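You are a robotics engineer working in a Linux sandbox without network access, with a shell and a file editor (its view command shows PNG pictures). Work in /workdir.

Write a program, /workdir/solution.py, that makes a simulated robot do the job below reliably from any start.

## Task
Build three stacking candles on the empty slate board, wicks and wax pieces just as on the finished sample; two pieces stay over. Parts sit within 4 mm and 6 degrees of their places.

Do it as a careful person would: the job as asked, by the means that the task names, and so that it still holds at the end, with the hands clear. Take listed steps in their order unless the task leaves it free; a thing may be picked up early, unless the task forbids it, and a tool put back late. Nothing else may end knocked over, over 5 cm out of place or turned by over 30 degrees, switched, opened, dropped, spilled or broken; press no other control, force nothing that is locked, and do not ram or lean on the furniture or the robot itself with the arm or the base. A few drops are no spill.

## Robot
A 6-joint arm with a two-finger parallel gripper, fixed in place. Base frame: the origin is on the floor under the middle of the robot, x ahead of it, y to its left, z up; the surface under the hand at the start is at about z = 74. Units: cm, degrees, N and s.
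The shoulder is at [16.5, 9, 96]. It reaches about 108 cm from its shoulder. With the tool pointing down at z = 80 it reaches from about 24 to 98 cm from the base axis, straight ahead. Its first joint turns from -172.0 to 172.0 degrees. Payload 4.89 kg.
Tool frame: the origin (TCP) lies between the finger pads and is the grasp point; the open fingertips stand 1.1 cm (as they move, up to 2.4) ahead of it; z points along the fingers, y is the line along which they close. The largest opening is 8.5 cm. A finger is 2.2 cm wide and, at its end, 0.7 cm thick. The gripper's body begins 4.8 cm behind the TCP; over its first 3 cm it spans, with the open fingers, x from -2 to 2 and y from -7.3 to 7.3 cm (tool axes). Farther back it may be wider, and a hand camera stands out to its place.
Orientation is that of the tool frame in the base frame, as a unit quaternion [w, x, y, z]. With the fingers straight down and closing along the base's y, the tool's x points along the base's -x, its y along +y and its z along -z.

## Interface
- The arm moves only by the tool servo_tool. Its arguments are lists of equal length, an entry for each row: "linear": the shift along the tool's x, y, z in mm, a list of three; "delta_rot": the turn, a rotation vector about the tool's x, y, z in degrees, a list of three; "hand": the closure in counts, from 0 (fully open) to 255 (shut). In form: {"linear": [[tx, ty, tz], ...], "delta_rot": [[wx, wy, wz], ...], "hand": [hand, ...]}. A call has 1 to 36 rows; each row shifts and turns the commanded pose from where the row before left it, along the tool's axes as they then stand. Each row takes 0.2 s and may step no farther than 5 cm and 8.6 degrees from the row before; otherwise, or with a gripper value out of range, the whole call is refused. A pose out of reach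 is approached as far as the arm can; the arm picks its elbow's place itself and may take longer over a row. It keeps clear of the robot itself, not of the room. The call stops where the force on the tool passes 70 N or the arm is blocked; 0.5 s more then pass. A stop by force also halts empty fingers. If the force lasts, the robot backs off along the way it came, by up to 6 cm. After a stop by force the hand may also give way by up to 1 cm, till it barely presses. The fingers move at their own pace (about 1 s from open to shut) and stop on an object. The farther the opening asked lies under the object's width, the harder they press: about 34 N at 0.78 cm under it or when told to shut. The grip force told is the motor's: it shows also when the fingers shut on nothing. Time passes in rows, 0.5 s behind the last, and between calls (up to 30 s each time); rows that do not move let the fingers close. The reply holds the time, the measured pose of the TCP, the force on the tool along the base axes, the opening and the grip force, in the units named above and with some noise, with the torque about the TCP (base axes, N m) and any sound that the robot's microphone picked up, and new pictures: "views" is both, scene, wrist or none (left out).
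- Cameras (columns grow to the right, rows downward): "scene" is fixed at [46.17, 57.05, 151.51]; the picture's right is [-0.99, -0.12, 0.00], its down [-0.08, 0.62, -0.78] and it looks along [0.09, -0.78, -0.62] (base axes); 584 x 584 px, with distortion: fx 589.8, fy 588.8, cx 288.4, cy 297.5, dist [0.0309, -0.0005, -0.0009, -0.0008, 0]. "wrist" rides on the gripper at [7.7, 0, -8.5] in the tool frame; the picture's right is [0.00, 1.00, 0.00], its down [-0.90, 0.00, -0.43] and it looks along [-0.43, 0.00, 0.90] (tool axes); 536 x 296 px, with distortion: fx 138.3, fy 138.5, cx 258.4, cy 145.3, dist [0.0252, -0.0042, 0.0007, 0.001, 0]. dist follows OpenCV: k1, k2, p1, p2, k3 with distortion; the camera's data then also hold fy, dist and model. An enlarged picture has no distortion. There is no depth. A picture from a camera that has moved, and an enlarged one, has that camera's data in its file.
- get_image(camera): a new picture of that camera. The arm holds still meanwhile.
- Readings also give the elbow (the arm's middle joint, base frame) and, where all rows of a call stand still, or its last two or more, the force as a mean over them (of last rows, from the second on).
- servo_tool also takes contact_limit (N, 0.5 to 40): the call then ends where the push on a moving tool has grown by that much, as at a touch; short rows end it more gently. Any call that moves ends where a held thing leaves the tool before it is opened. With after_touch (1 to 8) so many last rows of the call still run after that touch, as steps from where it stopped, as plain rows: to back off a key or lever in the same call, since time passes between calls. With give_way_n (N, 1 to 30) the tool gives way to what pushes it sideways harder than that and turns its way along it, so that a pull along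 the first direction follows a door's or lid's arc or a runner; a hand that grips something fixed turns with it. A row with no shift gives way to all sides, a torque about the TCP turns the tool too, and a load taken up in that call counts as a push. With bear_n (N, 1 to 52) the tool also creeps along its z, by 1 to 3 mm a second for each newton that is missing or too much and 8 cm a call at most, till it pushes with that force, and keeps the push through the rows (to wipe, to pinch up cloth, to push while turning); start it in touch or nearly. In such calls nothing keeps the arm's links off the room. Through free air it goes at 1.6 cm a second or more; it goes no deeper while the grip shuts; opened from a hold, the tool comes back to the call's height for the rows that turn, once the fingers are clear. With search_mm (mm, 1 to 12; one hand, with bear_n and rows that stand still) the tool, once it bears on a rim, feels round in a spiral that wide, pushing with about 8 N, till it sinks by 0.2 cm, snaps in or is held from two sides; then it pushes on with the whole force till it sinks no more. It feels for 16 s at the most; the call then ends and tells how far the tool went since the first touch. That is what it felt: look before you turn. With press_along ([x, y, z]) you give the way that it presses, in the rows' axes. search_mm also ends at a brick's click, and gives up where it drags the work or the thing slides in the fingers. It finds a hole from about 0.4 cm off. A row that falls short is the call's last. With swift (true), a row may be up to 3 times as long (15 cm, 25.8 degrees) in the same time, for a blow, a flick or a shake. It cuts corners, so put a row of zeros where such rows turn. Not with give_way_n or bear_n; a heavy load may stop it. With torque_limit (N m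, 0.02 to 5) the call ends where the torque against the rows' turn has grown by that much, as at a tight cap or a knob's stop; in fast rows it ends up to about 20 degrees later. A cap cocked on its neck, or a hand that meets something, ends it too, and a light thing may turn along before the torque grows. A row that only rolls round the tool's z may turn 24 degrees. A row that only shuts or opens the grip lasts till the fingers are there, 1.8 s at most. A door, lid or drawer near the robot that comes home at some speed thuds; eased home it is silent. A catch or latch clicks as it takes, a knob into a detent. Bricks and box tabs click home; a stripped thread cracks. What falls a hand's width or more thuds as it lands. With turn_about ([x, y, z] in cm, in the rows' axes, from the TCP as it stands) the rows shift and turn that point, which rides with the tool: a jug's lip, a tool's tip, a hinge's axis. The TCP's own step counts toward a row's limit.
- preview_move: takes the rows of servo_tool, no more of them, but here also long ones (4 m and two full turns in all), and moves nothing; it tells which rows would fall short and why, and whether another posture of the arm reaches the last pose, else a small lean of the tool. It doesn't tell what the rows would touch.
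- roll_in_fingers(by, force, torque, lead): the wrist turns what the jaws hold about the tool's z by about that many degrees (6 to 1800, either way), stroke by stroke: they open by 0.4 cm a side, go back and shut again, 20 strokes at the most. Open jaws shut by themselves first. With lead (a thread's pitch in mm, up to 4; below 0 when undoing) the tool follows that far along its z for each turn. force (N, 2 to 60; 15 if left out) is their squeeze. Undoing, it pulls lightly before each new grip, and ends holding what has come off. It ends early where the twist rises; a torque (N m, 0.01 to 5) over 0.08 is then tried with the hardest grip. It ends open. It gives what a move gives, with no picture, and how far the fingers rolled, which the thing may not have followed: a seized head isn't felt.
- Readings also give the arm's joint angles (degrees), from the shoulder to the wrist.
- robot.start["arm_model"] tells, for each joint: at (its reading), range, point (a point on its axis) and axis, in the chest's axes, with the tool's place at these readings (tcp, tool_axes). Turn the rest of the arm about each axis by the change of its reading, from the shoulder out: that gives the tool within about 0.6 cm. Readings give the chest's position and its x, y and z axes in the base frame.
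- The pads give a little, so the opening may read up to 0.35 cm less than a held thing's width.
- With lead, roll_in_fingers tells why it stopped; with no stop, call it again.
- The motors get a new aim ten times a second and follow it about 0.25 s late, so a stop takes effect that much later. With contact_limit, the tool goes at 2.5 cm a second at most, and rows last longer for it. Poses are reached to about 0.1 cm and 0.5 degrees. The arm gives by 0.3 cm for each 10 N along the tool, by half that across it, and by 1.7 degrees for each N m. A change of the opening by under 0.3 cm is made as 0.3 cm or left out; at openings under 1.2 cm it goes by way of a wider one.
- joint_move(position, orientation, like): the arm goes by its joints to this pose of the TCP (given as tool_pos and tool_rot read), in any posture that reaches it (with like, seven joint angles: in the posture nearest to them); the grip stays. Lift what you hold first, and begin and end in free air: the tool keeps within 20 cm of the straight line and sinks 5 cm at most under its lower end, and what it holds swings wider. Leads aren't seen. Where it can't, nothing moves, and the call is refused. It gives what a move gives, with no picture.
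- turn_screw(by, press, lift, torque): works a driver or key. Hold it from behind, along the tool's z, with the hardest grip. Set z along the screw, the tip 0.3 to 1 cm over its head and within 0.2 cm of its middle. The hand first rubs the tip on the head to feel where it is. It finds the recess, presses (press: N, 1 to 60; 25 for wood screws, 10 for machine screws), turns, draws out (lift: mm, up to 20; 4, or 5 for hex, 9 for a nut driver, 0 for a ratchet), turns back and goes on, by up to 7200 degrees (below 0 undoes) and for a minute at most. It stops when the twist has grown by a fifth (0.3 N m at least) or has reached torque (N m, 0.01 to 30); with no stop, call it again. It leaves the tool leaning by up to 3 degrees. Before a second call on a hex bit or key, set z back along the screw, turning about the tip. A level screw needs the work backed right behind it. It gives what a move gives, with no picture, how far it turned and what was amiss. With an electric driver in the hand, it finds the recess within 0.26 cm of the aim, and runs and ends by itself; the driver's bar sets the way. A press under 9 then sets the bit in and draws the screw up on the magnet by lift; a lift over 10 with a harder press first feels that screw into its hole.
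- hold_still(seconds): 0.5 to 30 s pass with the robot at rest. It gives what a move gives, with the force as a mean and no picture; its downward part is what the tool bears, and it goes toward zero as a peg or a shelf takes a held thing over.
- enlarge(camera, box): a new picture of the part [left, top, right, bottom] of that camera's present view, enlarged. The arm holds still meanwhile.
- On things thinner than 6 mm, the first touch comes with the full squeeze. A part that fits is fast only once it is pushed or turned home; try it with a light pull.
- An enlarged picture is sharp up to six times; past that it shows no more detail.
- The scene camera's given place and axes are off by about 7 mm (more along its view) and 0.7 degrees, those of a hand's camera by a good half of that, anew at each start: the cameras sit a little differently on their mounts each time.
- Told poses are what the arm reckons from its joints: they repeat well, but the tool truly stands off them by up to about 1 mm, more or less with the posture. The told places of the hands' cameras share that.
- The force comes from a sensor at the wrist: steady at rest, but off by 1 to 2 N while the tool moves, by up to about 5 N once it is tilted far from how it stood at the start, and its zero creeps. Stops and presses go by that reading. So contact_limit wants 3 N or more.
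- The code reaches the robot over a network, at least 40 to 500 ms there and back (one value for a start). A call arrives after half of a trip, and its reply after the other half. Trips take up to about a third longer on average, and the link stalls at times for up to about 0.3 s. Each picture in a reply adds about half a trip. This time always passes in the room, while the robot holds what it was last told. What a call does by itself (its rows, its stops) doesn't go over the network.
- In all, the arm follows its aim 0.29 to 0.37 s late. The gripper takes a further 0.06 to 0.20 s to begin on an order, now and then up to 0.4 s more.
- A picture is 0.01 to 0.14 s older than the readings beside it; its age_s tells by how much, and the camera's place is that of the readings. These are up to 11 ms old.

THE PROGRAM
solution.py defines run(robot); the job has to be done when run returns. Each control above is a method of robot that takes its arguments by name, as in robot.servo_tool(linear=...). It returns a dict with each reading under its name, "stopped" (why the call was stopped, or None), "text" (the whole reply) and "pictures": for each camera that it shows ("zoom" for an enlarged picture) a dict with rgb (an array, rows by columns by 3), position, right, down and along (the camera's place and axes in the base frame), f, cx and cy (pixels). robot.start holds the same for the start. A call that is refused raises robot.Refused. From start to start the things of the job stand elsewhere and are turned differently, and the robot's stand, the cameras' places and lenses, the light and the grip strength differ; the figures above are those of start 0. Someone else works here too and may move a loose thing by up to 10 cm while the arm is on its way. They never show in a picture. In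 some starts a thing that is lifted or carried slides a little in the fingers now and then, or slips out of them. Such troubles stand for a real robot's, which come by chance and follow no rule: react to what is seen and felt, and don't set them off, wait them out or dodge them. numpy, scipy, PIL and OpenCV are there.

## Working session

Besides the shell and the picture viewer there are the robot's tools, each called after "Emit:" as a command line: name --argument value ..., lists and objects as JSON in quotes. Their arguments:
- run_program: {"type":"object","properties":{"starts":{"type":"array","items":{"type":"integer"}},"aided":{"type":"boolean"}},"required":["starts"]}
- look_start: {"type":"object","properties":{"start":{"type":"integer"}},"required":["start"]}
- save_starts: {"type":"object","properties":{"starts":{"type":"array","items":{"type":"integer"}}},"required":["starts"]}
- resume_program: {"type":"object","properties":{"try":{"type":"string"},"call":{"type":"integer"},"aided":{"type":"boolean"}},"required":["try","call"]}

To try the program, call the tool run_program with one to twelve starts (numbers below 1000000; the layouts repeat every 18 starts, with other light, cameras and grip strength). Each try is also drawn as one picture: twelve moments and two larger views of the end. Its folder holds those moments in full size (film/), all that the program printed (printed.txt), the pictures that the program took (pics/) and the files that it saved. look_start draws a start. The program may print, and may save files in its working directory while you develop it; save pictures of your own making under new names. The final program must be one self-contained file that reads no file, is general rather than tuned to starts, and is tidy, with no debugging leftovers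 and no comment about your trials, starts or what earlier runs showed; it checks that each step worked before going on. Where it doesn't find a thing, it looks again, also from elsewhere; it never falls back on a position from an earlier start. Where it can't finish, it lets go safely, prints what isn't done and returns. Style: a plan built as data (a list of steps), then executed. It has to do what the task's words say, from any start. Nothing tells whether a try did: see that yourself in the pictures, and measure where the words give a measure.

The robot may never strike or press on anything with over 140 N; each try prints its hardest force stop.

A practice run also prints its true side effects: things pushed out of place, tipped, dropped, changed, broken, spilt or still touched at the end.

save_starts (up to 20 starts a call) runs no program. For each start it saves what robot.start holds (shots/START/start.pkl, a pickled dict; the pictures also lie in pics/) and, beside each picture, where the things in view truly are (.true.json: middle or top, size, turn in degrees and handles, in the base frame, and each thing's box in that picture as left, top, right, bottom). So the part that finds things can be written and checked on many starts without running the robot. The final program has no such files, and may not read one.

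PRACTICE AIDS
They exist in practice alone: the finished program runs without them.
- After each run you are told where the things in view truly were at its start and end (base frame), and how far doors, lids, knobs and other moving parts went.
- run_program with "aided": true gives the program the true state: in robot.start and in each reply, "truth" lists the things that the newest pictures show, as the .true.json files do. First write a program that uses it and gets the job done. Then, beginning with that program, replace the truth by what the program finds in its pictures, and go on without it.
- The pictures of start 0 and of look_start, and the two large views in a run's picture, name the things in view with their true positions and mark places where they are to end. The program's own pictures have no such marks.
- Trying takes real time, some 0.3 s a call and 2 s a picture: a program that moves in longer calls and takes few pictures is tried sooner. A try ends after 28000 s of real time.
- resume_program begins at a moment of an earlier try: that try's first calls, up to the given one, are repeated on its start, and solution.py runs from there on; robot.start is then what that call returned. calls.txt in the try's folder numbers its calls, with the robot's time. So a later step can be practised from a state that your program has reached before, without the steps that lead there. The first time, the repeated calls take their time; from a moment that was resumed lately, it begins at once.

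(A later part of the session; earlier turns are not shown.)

```bash
cd /workdir; cat src/g_sample.py src/h_handle.py
```

```text
# -------------------------------------------------------------------------- reading the sample

def view_sample(worker):
    """Finds just where the sample stands, and yields a level picture of each of its candles."""
    scene, front = worker.scene, worker.facing(worker.scene.sample)
    candles = [solid.corners() for solid in scene.sample_candles()]
    shots = [worker.arm.snap(scene.sample.out(block(BOARD_SIZE)), 1.0).behind(candles)
             for _ in worker.both_sides(scene.sample.place + UP * 7, (1, 0, 16), front, 38, 14)]
    scene.sample = locate(shots, BOARD_EDGES, scene.sample, 1.0, 3)
    for socket in scene.sample.out(SOCKETS):
        worker.face(socket + UP * 9, (-7.7, 0, 9.9), front, 45)
        yield worker.arm.snap([socket, socket + UP * 17], 3.5)


def read_stack(shot, socket):
    """For each length of wick, the stack of shapes that explains the picture best, and how well.

    A piece should show its edges and be of one colour, which differs from the one below.
    """
    heights = np.arange(0, max(WICK_LENGTHS) - WICK_SURPLUS + 0.1, HEIGHT_STEP)
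    places = socket + np.outer(heights, UP)
    edges = {shape: edge_scores([shot], Stacked(shape), [
        turn(UP * yaw) for yaw in span(shape.period / 2, 5)], places, 0.3).max(axis=0)
        for shape in SHAPES.values()}
    front = direction(angle_of(shot.camera.place - socket) + span(24, 6)) * 2.0 + UP * HEIGHT_STEP / 2
    hues = hue_of(np.median(read_at(shot.rgb, shot.project(places[:, None] + front)), axis=1))
    stacks = {0: (0.0, [], None)}
    for level, shape in itertools.product(range(len(heights)), SHAPES.values()):
        top = level + round(shape.height / HEIGHT_STEP)
        if level in stacks and top < len(heights):
            merit, shapes, below = stacks[level]
            hue = np.median(hues[level:top], axis=0)
            merit += shape.height * (edges[shape][level] - 0.3)
            merit -= HEIGHT_STEP * np.minimum(np.linalg.norm(hues[level:top] - hue, axis=1), 0.6).sum()
            merit += 0 if below is None else 2 * min(np.linalg.norm(hue - below) - 0.3, 0)
            if top not in stacks or merit > stacks[top][0]:
                stacks[top] = (merit, [*shapes, shape], hue)
    return {length: stacks[round((length - WICK_SURPLUS) / HEIGHT_STEP)][:2]
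            for length in WICK_LENGTHS}


def read_turns(worker, layers):
    """Finds how the pieces with corners or ribs are turned, from the top of a candle down."""
    sample, above = worker.scene.sample, []
    for layer in reversed(layers):
        shape = layer.shape
        piece = Piece(shape, layer.colour, sample.carry(layer.seat))
        if shape.period:
            shots = [worker.arm.snap(piece.middle, 3).behind(above) for _ in worker.both_sides(
                piece.middle, (0, 0, 10), worker.facing(sample), 25, 22)]
            piece.frame = locate(shots, Stacked(shape), piece.frame, 0.3, shape.period / 2)
            layer.seat = Frame.level(layer.seat.place,
                                     TURN_STEP * round((piece.frame.yaw - sample.yaw) / TURN_STEP))
        above.append(piece.points - UP * 0.15)


def match_pieces(layers, pieces):
    """Gives each layer the loose piece of its shape and colour."""
    if len(pieces) != len(layers) + SPARE_PIECES:
        raise Failed(f"the sample shows {len(layers)} pieces, and {len(pieces)} are seen on the table")
    misfit = np.array([[np.sum((layer.colour - piece.colour) ** 2) + 10 * (layer.shape != piece.shape)
                        for piece in pieces] for layer in layers])
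    rows, columns = linear_sum_assignment(misfit)
    if misfit[rows, columns].max() > 0.62 ** 2:
        raise Failed("a piece of the sample is like none on the table")
    for layer, column in zip(layers, columns):
        layer.piece = pieces[column]


def read_sample(worker):
    """Reads which wick and which pieces make up each candle of the sample."""
    scene, shots = worker.scene, list(view_sample(worker))
    readings = [read_stack(shot, socket) for shot, socket in zip(shots, scene.sample.out(SOCKETS))]
    wicks = max(itertools.permutations(scene.wicks),
                key=lambda order: sum(r[wick.length][0] for r, wick in zip(readings, order)))
    candles = [Candle(number, wick, []) for number, wick in enumerate(wicks, 1)]
    for candle, shot, reading in zip(candles, shots, readings):
        seat = Frame(candle.socket)
        for shape in reading[candle.wick.length][1]:
            colour = colour_of([shot], shape, scene.sample.carry(seat), stacked=True)
            candle.layers.append(Layer(shape, colour, seat))
            seat = Frame(seat.place + UP * shape.height)
    match_pieces([layer for candle in candles for layer in candle.layers], scene.loose)
    for candle in candles:
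        read_turns(worker, candle.layers)
    scene.candles, scene.kit = candles, list(scene.loose)
# ------------------------------------------------------------------------------------ handling

WORK_LEANS = (35, 40, 30, 22)  # for threading, in order of preference
OTHER_LEANS = (20, 0, 10, 30, 35, 40, 25, 15, 5, 45)
LEAN_RANGE = (-55, 44)  # beyond it, the gripper or its camera would meet the table
GRIP_DEPTH = 1.0  # how far the fingertips reach past the axis of what they grip
GRIP_GAP, SQUEEZE = 1.8, 1.2  # how much wider the fingers open, and how much narrower they shut
WICK_GRIP = 3.0  # how far above the rack a wick is gripped
HOVER, TIGHTEST = 5.0, 0.25
MAX_SKEW = 12.0
TOUCH = 5.0


def pinch_spot(width):
    """The point of the tool frame that lies on the axis of a gripped thing."""
    return UP * (fingertip(width) - GRIP_DEPTH)


def finger_drop(lean):
    """How high the point of a grip has to be for the fingers to clear the ground."""
    lean = np.radians(lean)
    return 0.25 + GRIP_DEPTH * np.cos(lean) + FINGER_WIDTH / 2 * abs(np.sin(lean))


def grip_height(shape, lean):
    return max(shape.waist, finger_drop(lean))


def grasp_pose(shape, place, heading, lean):
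    return putting(pinch_spot(shape.width), place + UP * grip_height(shape, lean), heading, lean)


def flat_heading(shape, yaw, near):
    """The nearest heading at which the fingers close on two flat sides of a piece."""
    return near + wrap(yaw + shape.period / 2 + 90 - near, shape.period) if shape.period else near


def roomiest(room, poses, rise, near):
    """Of these poses, one with room to rise and a heading near this one, and its clearance."""
    gaps = room.rising(poses, rise)
    best = np.argmax(np.minimum(gaps, 1.2) - abs(np.array(poses)[:, 3] - near) / 200 - (gaps < TIGHTEST))
    return gaps[best], poses[best]


def best_grasp(worker, solids, piece, lean, rise, near, loaded=False):
    """The best pose for holding a piece where it stands and lifting it, and its clearance."""
    shape, frame = piece.shape, piece.frame
    headings = flat_heading(shape, frame.yaw, near) + span(180, shape.period or 15)
    poses = [grasp_pose(shape, frame.place, heading, lean) for heading in headings]
    room = Room([solid for solid in solids if solid.top > frame.place[2] + 0.3],
                worker.arm.shoulder, shape.width + GRIP_GAP)
    if loaded:
        room.load = carried(tool_frame(poses[0]).relative(frame), piece.spheres)
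    return roomiest(room, poses, rise, near)


def pick_up(worker, solids, piece, lean):
    return best_grasp(worker, solids, piece, lean, HOVER, worker.to_wall + 3 * worker.detour)


def has_way_out(worker, solids, piece, pose, margin):
    """Whether a piece that is taken in this pose can be carried off."""
    room = Room(solids, worker.arm.shoulder, piece.shape.width + GRIP_GAP,
                carried(tool_frame(pose).relative(piece.frame), piece.spheres))
    open_air = hand_pose(worker.scene.table.out([0, -TABLE_SIZE[1] / 3, 28]), worker.to_wall, pose[4])
    return bool(room.route(shifted(pose, UP * HOVER), open_air, -direction(worker.to_wall), margin))


def any_grasp(worker, solids, piece):
    """The best pose for just carrying a piece off, if there is one, and its clearance.

    A piece with flat sides may also be taken high up, or askew: the closing fingers square it.
    """
    shape, options = piece.shape, []
    liberties = lattice([0, shape.height / 2 - 0.9], [0, -MAX_SKEW, MAX_SKEW])
    for (high, skew), lean in itertools.product(liberties if shape.prism else [(0, 0)], OTHER_LEANS):
        as_if = replace(piece, frame=piece.frame.carry(Frame.level(UP * high, skew)))
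        gap, pose = pick_up(worker, solids, as_if, lean)
        options.append((min(gap, 1.2) - 0.3 * bool(skew) - 0.3 * high, gap, pose))
    return next(((gap, pose) for _, gap, pose in sorted(options, key=lambda option: -option[0])
                 if gap > TIGHTEST and has_way_out(worker, solids, piece, pose, 0.8)), (0, None))


def delivery(worker, solids, board, candle, layer, lean):
    """The pose that sets a piece on its seat, and the clearance on the way down from the tip."""
    seated, wick = replace(layer.piece, frame=board.carry(layer.seat)), candle.upright_wick(board)
    return best_grasp(worker, [*solids, wick.solid], seated, lean,
                      wick.tip[2] + 1.2 - seated.frame.place[2], worker.facing(board), loaded=True)


def working_grasp(worker, scene, candle, layer):
    """A pose for taking a piece from which it can also be threaded, or None if there is none."""
    piece, options = layer.piece, []
    solids, beside_wick = scene.solids([piece]), scene.solids([piece, candle.wick])
    for rank, lean in enumerate(WORK_LEANS):
        gap, pose = pick_up(worker, solids, piece, lean)
        if gap > TIGHTEST:
            gap = min(gap, 1.6 * delivery(worker, beside_wick, scene.board, candle, layer, lean)[0])
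        if gap > 0.55 and has_way_out(worker, solids, piece, pose, 1.6):
            if gap > 1.0:
                return pose
            options.append((gap - 0.1 * rank, pose))
    return max(options, key=lambda option: option[0], default=(0, None))[1]


def upright_lean(hold):
    x, _, z = hold.axes[:, 2]
    return angle_of([-z, -x])


def righting_grasp(worker, solids, piece):
    """The pose, if any, for taking a tipped piece from which the hand turns it most nearly upright."""
    shape, ground, options = piece.shape, piece.points[:, 2].min(), []
    room = Room([solid for solid in solids if solid.top > ground + 0.5], worker.arm.shoulder,
                shape.width + GRIP_GAP)
    reverse = piece.frame.carry(Frame(UP * shape.height, turn([180, 0, 0])))
    for frame, swing, lean in itertools.product(
            [piece.frame, reverse][:1 + shape.reversible], span(360, 180), np.linspace(*LEAN_RANGE, 10)):
        target = frame.out(UP * grip_height(shape, 45))
        target[2] = max(target[2], ground + finger_drop(lean))
        pose = putting(pinch_spot(shape.width), target, angle_of(frame.axes[:, 2]) + swing, lean)
        upright = upright_lean(tool_frame(pose).relative(frame))
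        gap, tilt = room.rising([pose], HOVER)[0], abs(upright - np.clip(upright, *LEAN_RANGE))
        if gap > TIGHTEST:
            options.append((min(gap, 1.2) - tilt / 25, frame, pose))
    for _, frame, pose in sorted(options, key=lambda option: -option[0]):
        if has_way_out(worker, solids, piece, pose, 0.8):
            piece.frame = frame
            return pose
    return None


def upright_pose(hold, place, heading):
    """The hand pose that stands the held thing upright at this place."""
    return putting(hold.place, place, heading, upright_lean(hold))


def width_of(thing):
    return thing.shape.width if isinstance(thing, Piece) else 2 * WICK_RADIUS


def close_on(worker, thing):
    """Grips a thing that is between the fingers, which bring it to their middle."""
    arm, width = worker.arm, width_of(thing)
    arm.grip(max(width - SQUEEZE, 0))
    if not width - 0.4 < arm.opening < width + 0.3:
        arm.grip(width + GRIP_GAP)
        draw_back(worker)
        raise Failed("the fingers did not close on it as they should")
    worker.held, worker.hold = thing, arm.tool.relative(thing.frame)
    worker.hold.place[1] = 0


def is_holding(worker):
    return worker.held and worker.arm.opening > width_of(worker.held) - 0.45


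def drawn_back(pose):
    return shifted(pose, UP * 3 - direction(pose[3]) * 4.5)


def draw_back(worker):
    worker.arm.move(drawn_back(worker.arm.pose), step=1.5)


def let_go(worker):
    thing, worker.held = worker.held, None
    thing.frame = worker.arm.tool.carry(worker.hold)
    worker.arm.grip(max(width_of(thing), worker.arm.opening) + GRIP_GAP)


def lower(worker, pose, slow=0.7):
    """Goes down to a pose, the last stretch slowly. Tells by how much a touch left it short."""
    arm = worker.arm
    if arm.pose[2] < pose[2] + slow + 0.3 or not arm.feel(shifted(pose, UP * slow), TOUCH + 2):
        arm.feel(pose, TOUCH, step=0.12)
    return arm.pose[2] - pose[2]


def take_piece(worker, piece, pose):
    """Looks at a loose piece from above and from between the fingers, and lifts it."""
    arm, shape = worker.arm, piece.shape
    square = flat_heading(shape, piece.frame.yaw, pose[3])
    liberty = pose - grasp_pose(shape, piece.frame.place, square, pose[4])
    arm.grip(shape.width + GRIP_GAP)
    worker.travel(shifted(pose, UP * HOVER))
    shots = [worker.snap(piece.middle, shape.radius + 1.3, piece)]
    frame = locate(shots, shape, piece.frame, 0.8, min(shape.period / 2, 10))
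    present = edge_support(shots, shape, frame) > 0.35
    if present:
        pose = grasp_pose(shape, frame.place, flat_heading(shape, frame.yaw, square), pose[4]) + liberty
        arm.move(shifted(pose, UP * (HOVER - 0.5)))
        present = not arm.feel(pose, TOUCH + 2)
    if present:
        arm.settle(pose)
        shots.append(worker.snap(piece.middle, shape.radius + 0.8, piece))
        frame = align(shots, shape, frame, (0.2, 0.2, 0.08, 0, 0, 2 * bool(shape.period)), 0.15)[0]
        present = edge_support(shots, shape, frame) > 0.35
    worker.scene.loose.remove(piece)
    if not present:
        arm.move(shifted(pose, UP * HOVER))
        raise Failed("the piece is not where it was")
    piece.frame = Frame.level(frame.place, frame.yaw + liberty[3])
    close_on(worker, piece)
    arm.move(shifted(pose, UP * HOVER), step=1.5)


def check_hold(worker):
    """Finds how the piece sits in the fingers by now: it may have slid down in them, and swung."""
    piece, shape, tool = worker.held, worker.held.shape, worker.arm.tool
    piece.frame, basis = tool.carry(worker.hold), turn(UP * worker.arm.pose[3])
    shots = [worker.snap([piece.middle, piece.middle - UP * 1.5], shape.radius + 0.8, piece)]

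    def fitted(start, handicap):
        spread = (0.15, 0.05, 0.3, 0, 3, 2 * bool(shape.period))
        frame = align(shots, shape, start, spread, 0.2, basis)[0]
        return edge_support(shots, shape, frame) - handicap, frame

    fits = [fitted(piece.frame, 0)]
    middles = piece.middle + lattice(span(0.6, 0.2), [0], span(1.2, 0.08) - 0.9) @ basis.T
    for swing in span(16, 4) if fits[0][0] < 0.68 else ():
        axes = turn(basis[:, 1] * swing) @ piece.frame.axes
        start = scan(shots, shape, [axes], middles - axes[:, 2] * shape.height / 2, 0.1)
        fits.append(fitted(start, 0.05 + 0.01 * abs(swing)))
    support, frame = max(fits, key=lambda fit: fit[0])
    if not is_holding(worker) or support < 0.3:
        raise Failed("the piece does not sit in the fingers as it should")
    worker.hold, piece.frame = tool.relative(frame), frame


def has_slid(worker):
    """Whether the piece hangs too low or too much askew in the fingers to be threaded."""
    shape, lean = worker.held.shape, upright_lean(worker.hold)
    drop = worker.hold.into(pinch_spot(shape.width))[2] - grip_height(shape, lean)
    return drop > 1.0 or not min(WORK_LEANS) - 4 < lean < max(WORK_LEANS) + 4


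def free_places(table, solids, near):
    """Places on the table with room all around, the nearest first."""
    places = table.out(lattice(*[span(size / 2 - 6, 2) for size in TABLE_SIZE], [0.0]))
    gaps = np.min([solid.distance(places + UP) for solid in solids], axis=0)
    places, gaps = places[gaps > 4], gaps[gaps > 4]
    return places[np.argsort(apart(places, near) - 5 * np.minimum(gaps, 7))]


def set_down(worker, obstacles=()):
    """Puts the piece on a free place where it can be taken for threading despite these obstacles."""
    arm, piece = worker.arm, worker.held
    room = Room([*worker.scene.solids([piece])[1:], *obstacles], arm.shoulder,
                piece.shape.width + GRIP_GAP)

    def standing(place, heading):
        lean = np.clip(upright_lean(worker.hold), *LEAN_RANGE)
        return putting(worker.hold.place, place, heading, lean)

    places = free_places(worker.scene.table, room.solids, arm.tool.place)
    swings = (0, -30, 30) if -20 < upright_lean(worker.hold) < 65 else (-90, 90, -135, 135)
    for margin, place, swing in itertools.product((1.5, 0.5), places, swings):
        heading = worker.to_wall + swing
        later = grasp_pose(piece.shape, place, worker.to_wall + np.clip(swing, -30, 30), WORK_LEANS[0])
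        if room.rising([standing(place, heading), later], HOVER).min() > margin:
            break
    else:
        raise Failed("there is no free place on the table")
    worker.travel(standing(place + UP * HOVER, heading))
    with suppress(Failed):
        check_hold(worker)
    arm.move(standing(place + UP * 3, heading))
    lower(worker, standing(place - UP * 0.2, heading))
    let_go(worker)
    piece.frame = Frame.level(place, piece.frame.yaw)
    worker.scene.loose.append(piece)
    arm.move(shifted(arm.pose, UP * HOVER))


def lay_down(worker):
    """Lays the wick on a free stretch of the table."""
    arm, room = worker.arm, worker.room()
    for place, swing in itertools.product(
            free_places(worker.scene.table, room.solids[1:], arm.tool.place), (-90, 90)):
        pose = hand_pose(place + UP * 3.5, worker.to_wall + swing, LEAN_RANGE[0])
        if room.rising([pose], HOVER)[0] > 1.2:
            worker.travel(shifted(pose, UP * HOVER))
            lower(worker, shifted(pose, -UP * 2.5), slow=1.5)
            let_go(worker)
            return arm.move(shifted(pose, UP * HOVER))
    raise Failed("there is no free place on the table")
```

```bash
cd /workdir; cat src/i_steps.py src/j_plan.py
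```

```text
# ------------------------------------------------------------------------------ steps of the job
# A step may be called again after it has failed, and then goes on from the state that it finds.

def inspect(worker, candle, piece=None):
    """Looks at a candle from two sides and finds how its board and its wick stand.

    Gives close pictures of the piece, which is the one on top.
    """
    scene, upright = worker.scene, candle.upright_wick(worker.scene.board)
    stack = [*candle.pieces, piece] if piece else candle.pieces
    top = max((p.solid.top for p in stack), default=scene.board.place[2])
    covers = [p.points for p in stack]
    boards, wicks, pieces = [], [], []
    for _ in worker.both_sides(upright.at(max(upright.tip[2] - 7, top + 5)), (-4, 0, 9),
                               worker.facing(scene.board), 40, 30):
        boards.append(worker.snap(scene.board.out(block(BOARD_SIZE)), 0.5).behind(covers))
        wicks.append(worker.snap([upright.at(top - 4 * bool(piece)), upright.tip], 2.5,
                                 candle.wick, *stack))
    board = align(boards, BOARD_EDGES, scene.board, (0.3, 0.3, 0, 0, 0, 1), 0.4)[0]
    if edge_support(boards, BOARD_EDGES, board) < 0.35:
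        raise Failed("the board is not where it was")
    if apart(board.out(SOCKETS), scene.board.out(SOCKETS)).max() > 0.17:
        scene.move_stand("board", board)
    foot = candle.upright_wick(scene.board).frame.place
    bare = Stick(upright.length, top - foot[2] + 0.1, upright.length)
    frame = fit_wick(wicks, bare, foot)
    frame = align(wicks, bare, frame, (0.05, 0.05, 0.1, 0.5, 0.5, 0), 0.1)[0]
    if wick_support(wicks, bare, frame) < 0.35:
        raise Failed("the wick does not stand in its socket")
    candle.wick.frame = frame
    return wicks


def wall_gap(scene, board):
    return TABLE_SIZE[1] / 2 - scene.table.into(board.place)[1]


def pull_board(worker, way):
    """Hooks the fingertips behind the board, pulls it about this far, and looks where it is."""
    scene, arm, heading = worker.scene, worker.arm, worker.facing(worker.scene.board)
    ahead, slack = direction(heading), 1.1
    arm.grip(FULL_OPENING)
    edge = scene.board.place + ahead * (BOARD_SIZE[1] / 2 + 0.6) - UP * SAUCER_RISE
    hook = np.array([FINGER_WIDTH / 2, 0, fingertip(FULL_OPENING) - 1.2])
    poses = np.array([putting(hook, edge, heading, lean) for lean in (25, 30, 35, 40)])
    pose = poses[np.argmax(np.minimum(worker.room().clearance(shifted(poses, UP * 3.5)), 1.5))]
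    worker.travel(shifted(pose, UP * 3.5))
    if not arm.feel(pose, TOUCH + 2):
        arm.feel(shifted(pose, -ahead * (way + slack + 0.6)), 40, step=0.25)
    drawn = max((pose - arm.pose)[:3] @ ahead - slack, 0)
    arm.move(shifted(arm.pose, ahead * 0.5), shifted(arm.pose, ahead * 0.5 + UP * 3.5), step=1.0)
    board = Frame(scene.board.place - ahead * drawn, scene.board.axes)
    shots = [arm.snap(board.out(SOCKETS), SAUCER_RADIUS + 2)
             for _ in worker.both_sides(board.place, (1, 0, 13), heading, 20, 35)]
    board = locate(shots, SAUCERS, board, 1.5, 4)
    if edge_support(shots, SAUCERS, board) < 0.6:
        raise Failed("the board is not where it should be")
    scene.board = board


def draw_board(worker, gap):
    """Draws the board out to this distance from the wall."""
    for _ in range(4):
        way = gap - wall_gap(worker.scene, worker.scene.board)
        if way < 0.45:
            return
        pull_board(worker, way)
    raise Failed("the board is still too near to the wall")


def retrieve(worker, piece):
    """Finds a piece that has fallen, and stands it on a free place of the table."""
    scene, arm = worker.scene, worker.arm
    find_fallen(worker, piece)
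    if piece.frame.tilt < 20:
        piece.frame = Frame.level(piece.middle - UP * piece.shape.height / 2, piece.frame.yaw)
        pose = any_grasp(worker, scene.solids([piece]), piece)[1]
    else:
        pose = righting_grasp(worker, scene.solids([piece]), piece)
    if pose is None:
        raise Failed("the fingers cannot get at the fallen piece")
    arm.grip(piece.shape.width + GRIP_GAP)
    worker.travel(shifted(pose, UP * HOVER))
    scene.loose.remove(piece)
    if arm.feel(pose, TOUCH + 2):
        arm.move(shifted(pose, UP * HOVER))
        raise Failed("the fingers met something on the way to the fallen piece")
    close_on(worker, piece)
    arm.move(shifted(pose, UP * HOVER), step=1.5)
    set_down(worker)
    scene.loose.remove(piece)
    find_pieces(worker)
    if piece not in scene.loose:
        raise Failed("the fallen piece does not stand upright yet")


def move_aside(worker, piece, obstacles, patience=2):
    """Moves a piece to a free place, after the pieces in its way, if the fingers can get at it."""
    scene = worker.scene
    if piece not in scene.loose:
        return retrieve(worker, piece)
    gap, pose = any_grasp(worker, scene.solids([piece]), piece)
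    if gap < 0.6 and patience:
        pose = any_grasp(worker, scene.solids(scene.needed), piece)[1]
        for other in scene.needed if pose is not None else ():
            room = Room([other.solid], worker.arm.shoulder, piece.shape.width + GRIP_GAP)
            if other is not piece and room.rising([pose], HOVER)[0] < 0.8:
                move_aside(worker, other, [*obstacles, Solid.post(piece.frame, 10, 1)], patience - 1)
        gap, pose = any_grasp(worker, scene.solids([piece]), piece)
    if pose is not None:
        take_piece(worker, piece, pose)
        set_down(worker, obstacles)


def take_wick(worker, wick):
    scene, arm = worker.scene, worker.arm
    spot, height = pinch_spot(2 * WICK_RADIUS), scene.rack.place[2] + WICK_GRIP
    axis = np.array([*wick.at(scene.rack.place[2] - 1)[:2], height])
    arm.grip(2 * WICK_RADIUS + GRIP_GAP)
    room = Room(scene.solids([wick]), arm.shoulder, arm.opening)
    near = worker.to_wall + worker.detour
    poses = [putting(spot, axis, heading, WORK_LEANS[0]) for heading in near + span(60, 15)]
    heading = roomiest(room, poses, 2.5, near)[1][3]
    ahead = direction(heading)
    pose = putting(spot, axis + ahead * ((wick.at(height) - axis) @ ahead), heading, WORK_LEANS[0])
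    worker.travel(shifted(pose, UP * 2 - ahead * 4.5))
    blocked = arm.feel(pose, TOUCH)
    arm.settle(arm.pose if blocked else pose)
    stretch = Stick(wick.length, RACK_DEPTH + 0.2, RACK_DEPTH + 6)
    shots = [worker.snap([wick.at(height - 3), wick.at(height + 2)], 1.0, wick)]
    seen = align(shots, stretch, wick.frame, (0, 0.15, 0, 1, 0, 0), 0.3, tool_frame([0, 0, 0, heading + 180, 0]).axes)[0]
    if blocked or edge_support(shots, stretch, seen) < 0.35:
        draw_back(worker)
        raise Failed("the wick is not where it was")
    close_on(worker, wick)
    along = unit(worker.hold.axes[:, 2] * [1, 0, 1])
    worker.hold.axes = turn([0, angle_of(along[[2, 0]]), 0])
    lifted = shifted(pose, UP * (RACK_DEPTH + 0.35))
    arm.move(lifted, shifted(lifted, UP * 0.1 - ahead * 3), step=0.7)


def check_foot(worker, candle, heading):
    """Rests the wick on its saucer to find how it sits in the fingers. Gives the socket's mouth."""
    scene, arm, wick = worker.scene, worker.arm, candle.wick
    mouth, basis = scene.board.out(candle.socket), turn(UP * heading)
    beside = mouth + basis[:, 1] * SAUCER_RADIUS / 2
    worker.travel(upright_pose(worker.hold, beside + UP * 2, heading))
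    rests = arm.feel(upright_pose(worker.hold, beside - UP * 1.2, heading), TOUCH - 1, step=0.12)
    shots = [worker.snap([mouth, mouth + UP * 3], SAUCER_RADIUS, wick)]
    arm.move(shifted(arm.pose, UP * 1.5))
    if not is_holding(worker):
        raise Failed("the wick has slipped out of the fingers")
    end = Stick(wick.length, 0, 1.0)
    feet = beside + lattice(span(1.8, 0.06), span(0.3, 0.06), [0.0]) @ basis.T
    foot = align(shots, end, scan(shots, end, [basis], feet, 0.06), (0.1, 0.1, 0, 0, 0, 0), 0.1)[0]
    axis = unit(wick.frame.out(UP * (RACK_DEPTH + WICK_GRIP - GRIP_DEPTH)) - foot.place)
    frame = Frame(foot.place, turn(np.degrees(np.cross(UP, axis))) @ basis)
    shots = [shots[0].behind([replace(wick, frame=frame).points])]
    board = align(shots, SAUCERS, scene.board, (0.2, 0.2, 0, 0, 0, 0), 0.25)[0]
    if not rests or edge_support(shots, SAUCERS, board) < 0.4:
        raise Failed("the board is not where it was")
    worker.hold = worker.hold.carry(wick.frame.relative(frame))
    return board.out(candle.socket)


def insert_wick(worker, candle):
    """Puts the foot of the wick into its socket, by sight and by touch."""
    scene, arm, near = worker.scene, worker.arm, worker.facing(worker.scene.board) + worker.detour
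    room = Room([solid.grown(SAUCER_RADIUS / 2) for solid in scene.solids([candle.wick])],
                arm.shoulder, arm.opening)
    poses = [upright_pose(worker.hold, scene.board.out(candle.socket), heading)
             for heading in near + span(60, 15)]
    heading = roomiest(room, poses, 2, near)[1][3]
    for _ in range(3):
        mouth = check_foot(worker, candle, heading)
        arm.move(upright_pose(worker.hold, mouth + UP * 1.0, heading))
        arm.settle(upright_pose(worker.hold, mouth + UP * 0.5, heading))
        arm.feel(upright_pose(worker.hold, mouth - UP * (SOCKET_DEPTH - 0.1), heading), 8, step=0.12)
        if arm.tool.out(worker.hold.place)[2] < mouth[2] - 1.0:
            let_go(worker)
            return draw_back(worker)
        arm.move(shifted(arm.pose, UP * 2.0), step=1.0)
    raise Failed("the wick does not go into its socket")


def stand_wick(worker, candle):
    wick = candle.wick
    if worker.attempt and worker.held is not wick:
        with suppress(Failed):
            return inspect(worker, candle)
        found = [seen.frame for seen in wicks_in_rack(worker) if seen.length == wick.length]
        if not found:
            raise Failed("the wick is neither in its socket nor in the rack")
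        wick.frame = found[0]
    if worker.held is not wick:
        take_wick(worker, wick)
    insert_wick(worker, candle)
    inspect(worker, candle)


def seat_pose(worker, place, layer, heading):
    """The hand pose, near this heading, that stands the held piece there, turned as its layer is."""
    if layer.shape.period:
        yaw = tool_frame(upright_pose(worker.hold, place, heading)).carry(worker.hold).yaw
        heading += wrap(worker.scene.board.carry(layer.seat).yaw - yaw, layer.shape.period)
    return upright_pose(worker.hold, place, heading)


def seat_piece(worker, layer, heading):
    """Takes a piece that is on its wick down to its seat, and lets go of it."""
    pose = seat_pose(worker, worker.scene.board.out(layer.seat.place - UP * 0.15), layer, heading)
    for _ in range(3):
        if not is_holding(worker) or lower(worker, pose) < 1.2:
            break
    let_go(worker)
    draw_back(worker)


def slip_on(worker, candle, layer):
    """Brings the piece before the tip of the wick, checks the hold, and threads it."""
    scene, arm, wick = worker.scene, worker.arm, candle.wick
    seat, solids = scene.board.out(layer.seat.place), scene.solids([wick, layer.piece])
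    heading = delivery(worker, solids, scene.board, candle, layer, upright_lean(worker.hold))[1][3]
    before = wick.tip + UP * 0.9 - direction(heading) * (layer.shape.radius + 1.8)

    def at(place):
        return seat_pose(worker, place, layer, heading)

    worker.travel(at(before))
    check_hold(worker)
    if has_slid(worker):
        raise Failed("the piece has slid in the fingers")
    arm.move(at(before))
    blocked = arm.feel(at(wick.tip + UP * 0.6), TOUCH + 2)
    engaged = max(wick.tip[2] - 1.3, seat[2] + 1)
    if not blocked:
        arm.settle(at(wick.tip + UP * 0.6))
        blocked = arm.feel(at(wick.at(engaged)), TOUCH, step=0.15)
    if blocked and is_holding(worker):
        arm.move(at(wick.tip + UP * 0.6), at(before), step=0.7)
        raise Failed("the piece does not go over the tip of the wick")
    if is_holding(worker):
        arm.feel(at(np.array([*seat[:2], max(engaged - 2, seat[2] + 0.7)])), TOUCH + 2)
    seat_piece(worker, layer, heading)


def reseat(worker, layer):
    """Takes hold of a piece that sits off or turned on its wick, and sets it right."""
    scene, arm, piece = worker.scene, worker.arm, layer.piece
    gap, pose = max((best_grasp(worker, scene.solids([piece]), piece, lean, 0.5,
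                                worker.facing(scene.board)) for lean in WORK_LEANS[:2]),
                    key=lambda option: min(option[0], 1.0))
    if gap < TIGHTEST:
        raise Failed("the fingers cannot get at the piece")
    arm.grip(piece.shape.width + GRIP_GAP)
    worker.travel(drawn_back(pose))
    if arm.feel(pose, TOUCH + 2):
        draw_back(worker)
        raise Failed("the fingers met something on the way to the piece")
    close_on(worker, piece)
    arm.feel(shifted(pose, UP * 0.5), TOUCH + 2, step=0.2)
    above = worker.scene.board.out(layer.seat.place + UP * 0.5)
    arm.feel(seat_pose(worker, above, layer, pose[3]), TOUCH + 2, step=0.2)
    seat_piece(worker, layer, pose[3])


def misfit_of(worker, candle, layer):
    """How far the piece is off its seat, as a share of the limits; None if it is not there."""
    piece, shape = layer.piece, layer.shape
    piece.frame = worker.scene.board.carry(layer.seat)
    shots = inspect(worker, candle, piece)
    seat = worker.scene.board.carry(layer.seat)
    frame = locate(shots, shape, seat, 0.5, shape.period / 2)
    layer.placed = edge_support(shots, shape, frame) > 0.4
    if not layer.placed:
        return None
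    piece.frame = frame
    turned = abs(wrap(frame.yaw - seat.yaw, shape.period)) if shape.period else 0
    return max(apart(frame.place, seat.place) / PLACE_LIMIT, turned / TURN_LIMIT)


def thread(worker, candle, layer):
    scene, piece = worker.scene, layer.piece
    if piece not in scene.loose and misfit_of(worker, candle, layer) is None:
        retrieve(worker, piece)
    if piece in scene.loose:
        if worker.attempt or not candle.pieces:
            inspect(worker, candle)
        pose = working_grasp(worker, scene, candle, layer)
        if pose is None:
            move_aside(worker, piece, [])
            pose = working_grasp(worker, scene, candle, layer)
        if pose is None:
            raise Failed("there is no room for the hand")
        take_piece(worker, piece, pose)
        slip_on(worker, candle, layer)
    for allowed in (0.8, 1.0):
        misfit = misfit_of(worker, candle, layer)
        if misfit is None:
            raise Failed("the piece is not on its seat")
        if misfit < allowed:
            return
        reseat(worker, layer)
    raise Failed("the piece does not sit right")
# ------------------------------------------------------------------------------------ the plan

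MAX_DRAW = 4.2


@dataclass
class Step:
    title: str
    action: Callable
    arguments: tuple = ()


SURVEY = [Step("find the boards and the rack", find_stands),
          Step("find the wax pieces", find_pieces),
          Step("find the wicks", find_wicks),
          Step("read the sample", read_sample)]


def working_place(worker):
    """The nearest place for the board at which every piece passes the window sill on its way."""
    scene, ahead = worker.scene, direction(worker.facing(worker.scene.board))
    walls = [solid.grown(0.55) for solid in scene.room()[1:]]
    for way in (0, *np.linspace(1.2, MAX_DRAW, 6)):
        board = Frame(scene.board.place - ahead * way, scene.board.axes)
        if all(delivery(worker, walls, board, candle, layer, WORK_LEANS[0])[0] > 0.55
               for candle in scene.candles for layer in candle.layers):
            break
    return board


def foreseen(scene, board, stood):
    """The scene once the board is in that place and the wicks of these candles stand on it."""
    candles = [replace(c, wick=c.upright_wick(board)) if c in stood else c for c in scene.candles]
    return replace(scene, board=board, candles=candles, loose=list(scene.loose),
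                   wicks=[candle.wick for candle in candles])


def cramped_pieces(worker, board):
    """The pieces that, when their turn comes, could not be taken in a way fit for threading."""
    scene, cramped = foreseen(worker.scene, board, worker.scene.candles), []
    for candle in scene.candles:
        for layer in candle.layers:
            if working_grasp(worker, scene, candle, layer) is None:
                cramped.append(layer.piece)
            scene.loose.remove(layer.piece)
            scene.loose.append(replace(layer.piece, frame=board.carry(layer.seat)))
    return cramped


def plan_job(worker):
    """First the wicks, then the pieces. A cramped piece is moved while the wicks hinder least."""
    scene, board = worker.scene, working_place(worker)
    order = sorted(scene.candles, key=lambda candle: scene.table.into(candle.wick.frame.place)[1])
    stages = [foreseen(scene, board, order[:k]).solids(scene.needed) for k in range(len(order) + 1)]
    finished = Solid(board.carry(Frame(-UP * BOARD_SIZE[2])), (*BOARD_SIZE[:2], max(WICK_LENGTHS)))
    in_the_way = [piece for piece in scene.needed if finished.distance(piece.middle) < 3.5]

    def clearing(piece):
        return Step(f"move a {piece.shape.name} aside", move_aside, (piece, [finished]))

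    groups = [[*map(clearing, in_the_way),
               Step("draw the board out from the sill", draw_board, (wall_gap(scene, board),))],
              *[[Step(f"stand the wick of candle {c.number}", stand_wick, (c,))] for c in order]]
    for piece in cramped_pieces(worker, board):
        if piece not in in_the_way:
            gaps = [min(any_grasp(worker, solids, piece)[0], 0.8) for solids in stages]
            groups[np.argmax(gaps)].append(clearing(piece))
    groups += [[Step(f"put the {layer.shape.name}, piece {k}, on candle {candle.number}", thread,
                     (candle, layer)) for k, layer in enumerate(candle.layers, 1)]
               for candle in scene.candles]
    return list(itertools.chain(*groups))


def free_hand(worker):
    """Sets down a piece that is still in the hand."""
    worker.arm.pause()
    if not is_holding(worker):
        worker.held = None
    if isinstance(worker.held, Piece):
        set_down(worker)


def recover(worker):
    """Looks over the table anew after a failure."""
    free_hand(worker)
    if worker.scene.loose:
        find_pieces(worker)


def execute(worker, steps):
    """Carries out the steps, and gives those that are left when one fails for good."""
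    for done, step in enumerate(steps):
        for worker.attempt in range(len(DETOURS)):
            try:
                if worker.attempt:
                    recover(worker)
                step.action(worker, *step.arguments)
                break
            except (Failed, worker.arm.robot.Refused) as trouble:
                print(f"Trouble with '{step.title}': {trouble}.")
        else:
            return steps[done:]
    return []


def withdraw(worker):
    """Leaves the hand empty, and clear of the work."""
    worker.attempt = 0
    with suppress(Failed, worker.arm.robot.Refused):
        free_hand(worker)
        if worker.held:
            lay_down(worker)
    with suppress(Failed, worker.arm.robot.Refused):
        worker.face(worker.scene.table.place, (1.5, 0, 36), worker.to_wall, 0)


def run(robot):
    worker = Worker(robot)
    left = execute(worker, SURVEY) or execute(worker, plan_job(worker))
    withdraw(worker)
    print("\n".join(f"Not done: {step.title}." for step in left) or "The three candles are built.")
```

```bash
cd /workdir; ls runs | tr '\n' ' '; echo; grep -H Trouble runs/02[0-5]*/printed.txt runs/01[5-9]*/printed.txt | cut -c1-190 | tail -60; cat w/t28.py; cat w/rec.py; cat w/drop.py w/m2.py
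```

```text
002_start5 003_start17 004_start17 005_start10 006_start10 007_start10 009_start0 009_start1 009_start2 009_start3 009_start4 009_start5 010_start16 010_start3 011_start0 011_start11 011_start13 011_start1835 011_start4 011_start8 012_start11 012_start16 012_start2 012_start5 012_start7 012_start9 013_start0 013_start16 014_start0 015_start0 016_start0 017_start0 017_start1 017_start2 017_start3 017_start4 017_start5 018_start1 018_start4 018_start6 018_start7 018_start8 018_start9 019_start10 019_start11 019_start12 019_start13 019_start14 019_start15 019_start16 019_start17 019_start7 020_start10 020_start7 021_start3006 021_start3007 021_start3008 021_start3009 021_start3010 021_start3011 021_start3012 021_start3013 021_start3014 025_start4000 025_start4001 025_start4002 025_start4003 025_start4004 025_start4005 025_start4006 025_start4007 025_start4008 025_start4009 026_start1 027_start2 028_start2 
runs/021_start3008/printed.txt:Trouble with 'find the boards and the rack': there is no clear way for the hand.
runs/021_start3012/printed.txt:Trouble with 'put the drum, piece 3, on candle 1': the hand did not arrive (stopped in row 5: the held thing left the tool; the commanded pose is now the measu
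runs/021_start3012/printed.txt:Trouble with 'put the drum, piece 1, on candle 3': the piece is not where it was.
runs/021_start3012/printed.txt:Trouble with 'put the ball, piece 3, on candle 3': the hand did not arrive (stopped in row 5: the held thing left the tool; the commanded pose is now the measu
runs/021_start3014/printed.txt:Trouble with 'move a ball aside': the fingers did not close on it as they should.
runs/025_start4002/printed.txt:Trouble with 'find the wicks': the rack does not show three different wicks.
runs/025_start4002/printed.txt:Trouble with 'find the wicks': the rack does not show three different wicks.
runs/025_start4002/printed.txt:Trouble with 'find the wicks': the rack does not show three different wicks.
runs/025_start4002/printed.txt:Trouble with 'find the wicks': the rack does not show three different wicks.
runs/025_start4002/printed.txt:Trouble with 'find the wicks': the rack does not show three different wicks.
runs/025_start4002/printed.txt:Trouble with 'find the wicks': the rack does not show three different wicks.
runs/025_start4005/printed.txt:Trouble with 'put the drum, piece 3, on candle 2': the piece has slid in the fingers.
runs/025_start4006/printed.txt:Trouble with 'put the cone, piece 4, on candle 1': the piece is not where it was.
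runs/025_start4008/printed.txt:Trouble with 'put the cube, piece 2, on candle 1': the piece does not go over the tip of the wick.
runs/025_start4009/printed.txt:Trouble with 'put the drum, piece 3, on candle 1': the piece is not where it was.
runs/025_start4009/printed.txt:Trouble with 'put the cube, piece 1, on candle 2': the piece has slid in the fingers.
runs/017_start1/printed.txt:Trouble with 'put the ball, piece 5, on candle 2': there is no clear way for the hand.
runs/017_start1/printed.txt:Trouble with 'put the ball, piece 5, on candle 2': there is no clear way for the hand.
runs/017_start1/printed.txt:Trouble with 'put the ball, piece 5, on candle 2': there is no clear way for the hand.
runs/017_start1/printed.txt:Trouble with 'put the ball, piece 5, on candle 2': there is no clear way for the hand.
runs/017_start1/printed.txt:Trouble with 'put the ball, piece 5, on candle 2': there is no clear way for the hand.
runs/017_start1/printed.txt:Trouble with 'put the ball, piece 5, on candle 2': there is no clear way for the hand.
runs/017_start2/printed.txt:Trouble with 'read the sample': the sample shows 14 pieces, and 17 are seen on the table.
runs/017_start4/printed.txt:Trouble with 'put the cube, piece 2, on candle 1': the piece does not sit in the fingers as it should.
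runs/017_start4/printed.txt:Trouble with 'put the cube, piece 2, on candle 1': the piece does not sit in the fingers as it should.
runs/017_start4/printed.txt:Trouble with 'put the cube, piece 2, on candle 1': the piece does not sit in the fingers as it should.
runs/017_start4/printed.txt:Trouble with 'put the cube, piece 2, on candle 1': the piece does not sit in the fingers as it should.
runs/017_start4/printed.txt:Trouble with 'put the cube, piece 2, on candle 1': the piece does not sit in the fingers as it should.
runs/017_start4/printed.txt:Trouble with 'put the cube, piece 2, on candle 1': the piece does not sit in the fingers as it should.
runs/018_start1/printed.txt:Trouble with 'stand the wick of candle 3': the board is not where it was.
runs/018_start7/printed.txt:Trouble with 'move a cube to a free place': the fingers cannot get at the piece.
runs/018_start7/printed.txt:Trouble with 'move a cube to a free place': the fingers cannot get at the piece.
runs/018_start7/printed.txt:Trouble with 'move a cube to a free place': the fingers cannot get at the piece.
runs/018_start7/printed.txt:Trouble with 'move a cube to a free place': the fingers cannot get at the piece.
runs/018_start7/printed.txt:Trouble with 'move a cube to a free place': the fingers cannot get at the piece.
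runs/018_start7/printed.txt:Trouble with 'move a cube to a free place': the fingers cannot get at the piece.
runs/018_start8/printed.txt:Trouble with 'put the drum, piece 1, on candle 3': the piece does not go over the tip of the wick.
runs/018_start9/printed.txt:Trouble with 'put the disc, piece 1, on candle 1': the piece is not where it was.
runs/018_start9/printed.txt:Trouble with 'put the cube, piece 1, on candle 2': the piece does not go over the tip of the wick.
runs/019_start10/printed.txt:Trouble with 'stand the wick of candle 1': the wick does not stand in its socket.
runs/019_start10/printed.txt:Trouble with 'stand the wick of candle 1': the wick does not stand in its socket.
runs/019_start10/printed.txt:Trouble with 'stand the wick of candle 1': the wick does not stand in its socket.
runs/019_start10/printed.txt:Trouble with 'stand the wick of candle 1': the wick does not stand in its socket.
runs/019_start10/printed.txt:Trouble with 'stand the wick of candle 1': the wick does not stand in its socket.
runs/019_start10/printed.txt:Trouble with 'stand the wick of candle 1': the wick does not stand in its socket.
runs/019_start11/printed.txt:Trouble with 'draw the board out from the sill': the board is still too near to the wall.
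runs/019_start11/printed.txt:Trouble with 'put the cube, piece 1, on candle 2': the piece is not where it was.
runs/019_start11/printed.txt:Trouble with 'put the hexagon, piece 4, on candle 3': the hand did not arrive (stopped in row 6: the held thing left the tool; the commanded pose is now the meas
runs/019_start12/printed.txt:Trouble with 'stand the wick of candle 3': the board is not where it was.
runs/019_start16/printed.txt:Trouble with 'draw the board out from the sill': the board is still too near to the wall.
runs/019_start7/printed.txt:Trouble with 'stand the wick of candle 3': the wick does not go into its socket.
runs/019_start7/printed.txt:Trouble with 'stand the wick of candle 3': the wick does not go into its socket.
runs/019_start7/printed.txt:Trouble with 'stand the wick of candle 3': the wick does not stand in its socket.
runs/019_start7/printed.txt:Trouble with 'stand the wick of candle 3': the wick does not stand in its socket.
runs/019_start7/printed.txt:Trouble with 'put the drum, piece 1, on candle 3': the wick does not stand in its socket.
runs/019_start7/printed.txt:Trouble with 'put the drum, piece 1, on candle 3': the wick does not stand in its socket.
runs/019_start7/printed.txt:Trouble with 'put the drum, piece 1, on candle 3': the wick does not stand in its socket.
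runs/019_start7/printed.txt:Trouble with 'put the drum, piece 1, on candle 3': the wick does not stand in its socket.
runs/019_start7/printed.txt:Trouble with 'put the drum, piece 1, on candle 3': the piece is not on its seat.
runs/019_start7/printed.txt:Trouble with 'put the drum, piece 1, on candle 3': the wick does not stand in its socket.
exec(open('/workdir/w/load.py').read())
L=pickle.load(open('/workdir/w/L28.pkl','rb')); K=pickle.load(open('/workdir/w/L26.pkl','rb'))
for n,name in ((305,'ball'),(374,'ball'),(440,'ball')):
    shots=[shot_of(L[n-1]),shot_of(L[n])]; t=time.time(); f=fit_fallen(shots,SHAPES[name],L[n]['target'])
    print(n,f.out(UP*1.9),'%.0f %.0f'%(angle_of(f.axes[:,2]),f.tilt),'%.2f'%edge_support(shots,SHAPES[name],f),[(t['centre'],t.get('yaw'),t.get('tilt')) for k,t in tr(L[n]).items() if apart(np.array(t['centre']),L[n]['target'])<3],'%.0fs'%(time.time()-t))
import pickle, os, time, traceback, sys
np.set_printoptions(precision=2,suppress=True,linewidth=200)
_snap=Arm.snap; _log=[]; _notes=[]; _W=[]; TAG=['']; _calls=[0]
def _note(*a):
    _notes.append(' '.join(str(x) for x in a)); open('notes.txt','a').write(_notes[-1]+'\n')
def _names(n=2):
    f=sys._getframe(n); names=[]
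    while f and len(names)<6:
        if f.f_code.co_name[0] not in '<_': names.append(f.f_code.co_name)
        f=f.f_back
    return names
def _F(f): return None if f is None else (f.place.copy(),f.axes.copy())
def _state(w):
    sc=w.scene
    return dict(table=_F(sc.table),board=_F(sc.board),sample=_F(sc.sample),rack=_F(sc.rack),wicks=[(x.length,_F(x.frame)) for x in sc.wicks],
      pieces=[(p.shape.name,p.colour,_F(p.frame),p in sc.loose) for p in (sc.kit or sc.loose)],hold=_F(w.hold) if w.held else None,
      held=None if not w.held else (sc.kit.index(w.held) if w.held in sc.kit else w.held.length),mount=w.arm.mount.copy(),shoulder=w.arm.shoulder,
      candles=[(c.wick.length,[(sc.kit.index(l.piece),_F(l.seat),l.placed) for l in c.layers]) for c in sc.candles])
class _Robot:
    def __init__(s,r): s.r=r; s.start=r.start; s.Refused=r.Refused; s.last=None
    def __getattr__(s,n):
        def f(**k):
            _calls[0]+=1; s.last=getattr(s.r,n)(**k); r=s.last
            if r.get('stopped') or r.get('sound') or 'thud' in r.get('text',''): _note('  #%d'%_calls[0],_names()[:4],'STOP',str(r.get('stopped'))[:110],r.get('tool_pos'),r.get('ft_force'),r.get('width'),[l for l in r['text'].split('\n') if 'thud' in l or 'sound' in l])
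            return r
        return f
def _rec(self,target,radius):
    shot=_snap(self,target,radius); r=self.robot.last
    _log.append(dict(n=len(_log),call=_calls[0],tag=TAG[0],by=_names(),jpg=cv2.imencode('.png',r['pictures']['zoom']['rgb'])[1],cam=_F(shot.camera),focal=shot.focal,centre=shot.centre,hidden=np.packbits(shot.hidden,axis=None),tool=_F(self.tool),opening=self.opening,target=np.array(target),radius=radius,truth=r.get('truth'),clock=self.reading['clock'],state=_state(_W[0])))
    pickle.dump(_log[-1],open('log.pkl','ab')); _log[-1]=None
    return shot
Arm.snap=_rec
_init=Worker.__init__
def _i(self,robot): _W.append(self); _init(self,_Robot(robot))
Worker.__init__=_i
def _wrap(name,show):
    g=globals()[name]
    def f(*a,**k):
        r=g(*a,**k); by=_names()
        t=show(by,r,*a,**k)
        if t is not None: _note('   ',name,by[0],'pic',len(_log)-1,t)
        return r
    globals()[name]=f
_QUIET=('fitted','identify','find_wicks','wick_support','wicks_in_rack','track_stands','locate','fit_wick')
_wrap('edge_support',lambda by,r,*a: None if by[0] in _QUIET else '%s %.2f'%(getattr(a[1],'name',type(a[1]).__name__),r))
def _d(f,g): return '%s rot %s'%(g.place-f.place,Rotation.from_matrix(g.axes@f.axes.T).as_rotvec(degrees=True).round(1))
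_wrap('align',lambda by,r,sh,m,f,*a,**k: None if by[0] in _QUIET else '%s %s'%(getattr(m,'name',type(m).__name__),_d(f,r[0])))
_wrap('locate',lambda by,r,sh,m,f,*a,**k: None if 'identify' in by or 'track_stands' in by else '%s %s'%(getattr(m,'name',type(m).__name__),_d(f,r)))
_wrap('lower',lambda by,r,*a,**k:'short %.2f'%r)
_wrap('close_on',lambda by,r,w,t:'width %.2f pose %s'%(w.arm.opening,w.arm.pose))
_wrap('misfit_of',lambda by,r,*a:'none' if r is None else '%.2f'%r)
_ch=check_hold
def check_hold(w):
    f=w.arm.tool.carry(w.hold); _ch(w); g=w.held.frame; h=UP*w.held.shape.height/2
    _note('    check_hold pic',len(_log)-1,w.held.shape.name,(g.out(h)-f.out(h))@turn(UP*w.arm.pose[3]),'lean %.1f'%upright_lean(w.hold))
_execute=execute
def execute(worker,steps):
    def tag(step):
        def act(w,*a):
            TAG[0]=step.title; _note('#%d'%_calls[0],'t=%.0f'%w.arm.reading['clock'],step.title,'(attempt %d)'%w.attempt if w.attempt else '')
            try: step.action(w,*a)
            except Failed as e: _note('  FAILED',e,[f.name for f in traceback.extract_tb(e.__traceback__)][1:]); raise
        return replace(step,action=act)
    return _execute(worker,[tag(s) for s in steps])
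_wrap('wick_support',lambda by,r,*a: None if 'wicks_in_rack' in by else '%.2f'%r)
_cf=check_foot
def check_foot(w,c,h):
    f=w.hold; r=_cf(w,c,h); t=w.arm.tool
    _note('    check_foot pic',len(_log)-1,(t.out(w.hold.place)-t.out(f.place))@turn(UP*h),'lean %.1f'%upright_lean(w.hold)); return r
_wrap('fit_fallen',lambda by,r,sh,s,m:'%s middle %s from %s axis %s tilt %.0f hue %s'%(s.name,r.out(UP*s.height/2),m,r.axes[:,2],r.tilt,colour_of(sh,s,r)))
_wrap('righting_grasp',lambda by,r,*a:str(r))
_slip_on=slip_on; _dropped=set()
def _truth(worker,piece,label):
    r=worker.arm.robot.get_image(camera='scene')
    for t in r.get('truth') or []:
        if piece.shape.name in t['name'] and apart(np.array(t["centre"]),worker.arm.tool.place)<25: _note('    TRUTH',label,t['name'],t.get('centre'),'yaw',t.get('yaw'),'tilt',t.get('tilt'))
def slip_on(worker,candle,layer):
    if layer in _dropped: return _slip_on(worker,candle,layer)
    _dropped.add(layer); arm,scene=worker.arm,worker.scene; k=len(_dropped); piece=layer.piece
    if MODE(k)=='none': return _slip_on(worker,candle,layer)
    if MODE(k)=='high':
        heading = delivery(worker, scene.solids([candle.wick,piece]), scene.board, candle, layer, upright_lean(worker.hold))[1][3]
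        worker.travel(seat_pose(worker,candle.wick.tip + UP * 0.9 - direction(heading) * (layer.shape.radius + 1.8),layer,heading))
    else:
        room=worker.room(); rng=np.random.default_rng(k)
        for place in free_places(scene.table,room.solids[1:],arm.tool.place):
            pose=hand_pose(place+UP*4.2,worker.to_wall+rng.choice([-1,1])*rng.uniform(70,130),-50)
            if room.rising([pose],6)[0]>1.3 and room.route(arm.pose,pose,-direction(worker.to_wall),0.7): break
        worker.travel(pose)
    arm.grip(piece.shape.width+1.5); arm.robot.hold_still(seconds=4); arm.move(shifted(arm.pose,UP*4*(MODE(k)=='side'))); arm.grip(piece.shape.width-SQUEEZE); _truth(worker,piece,MODE(k)+' %s'%piece.colour)
    raise Failed('dropped for practice')
_execute2=execute
def execute(worker,steps):
    left=_execute2(worker,steps)
    while left and len(steps)>6: _note('SKIP',left[0].title); print('skip',left[0].title); left=_execute(worker,[s for s in left if s.arguments[0] is not left[0].arguments[0]])
    return left
MODE=lambda k:'side' if k in (2,3,4,6,9,13,14) else 'none'
```

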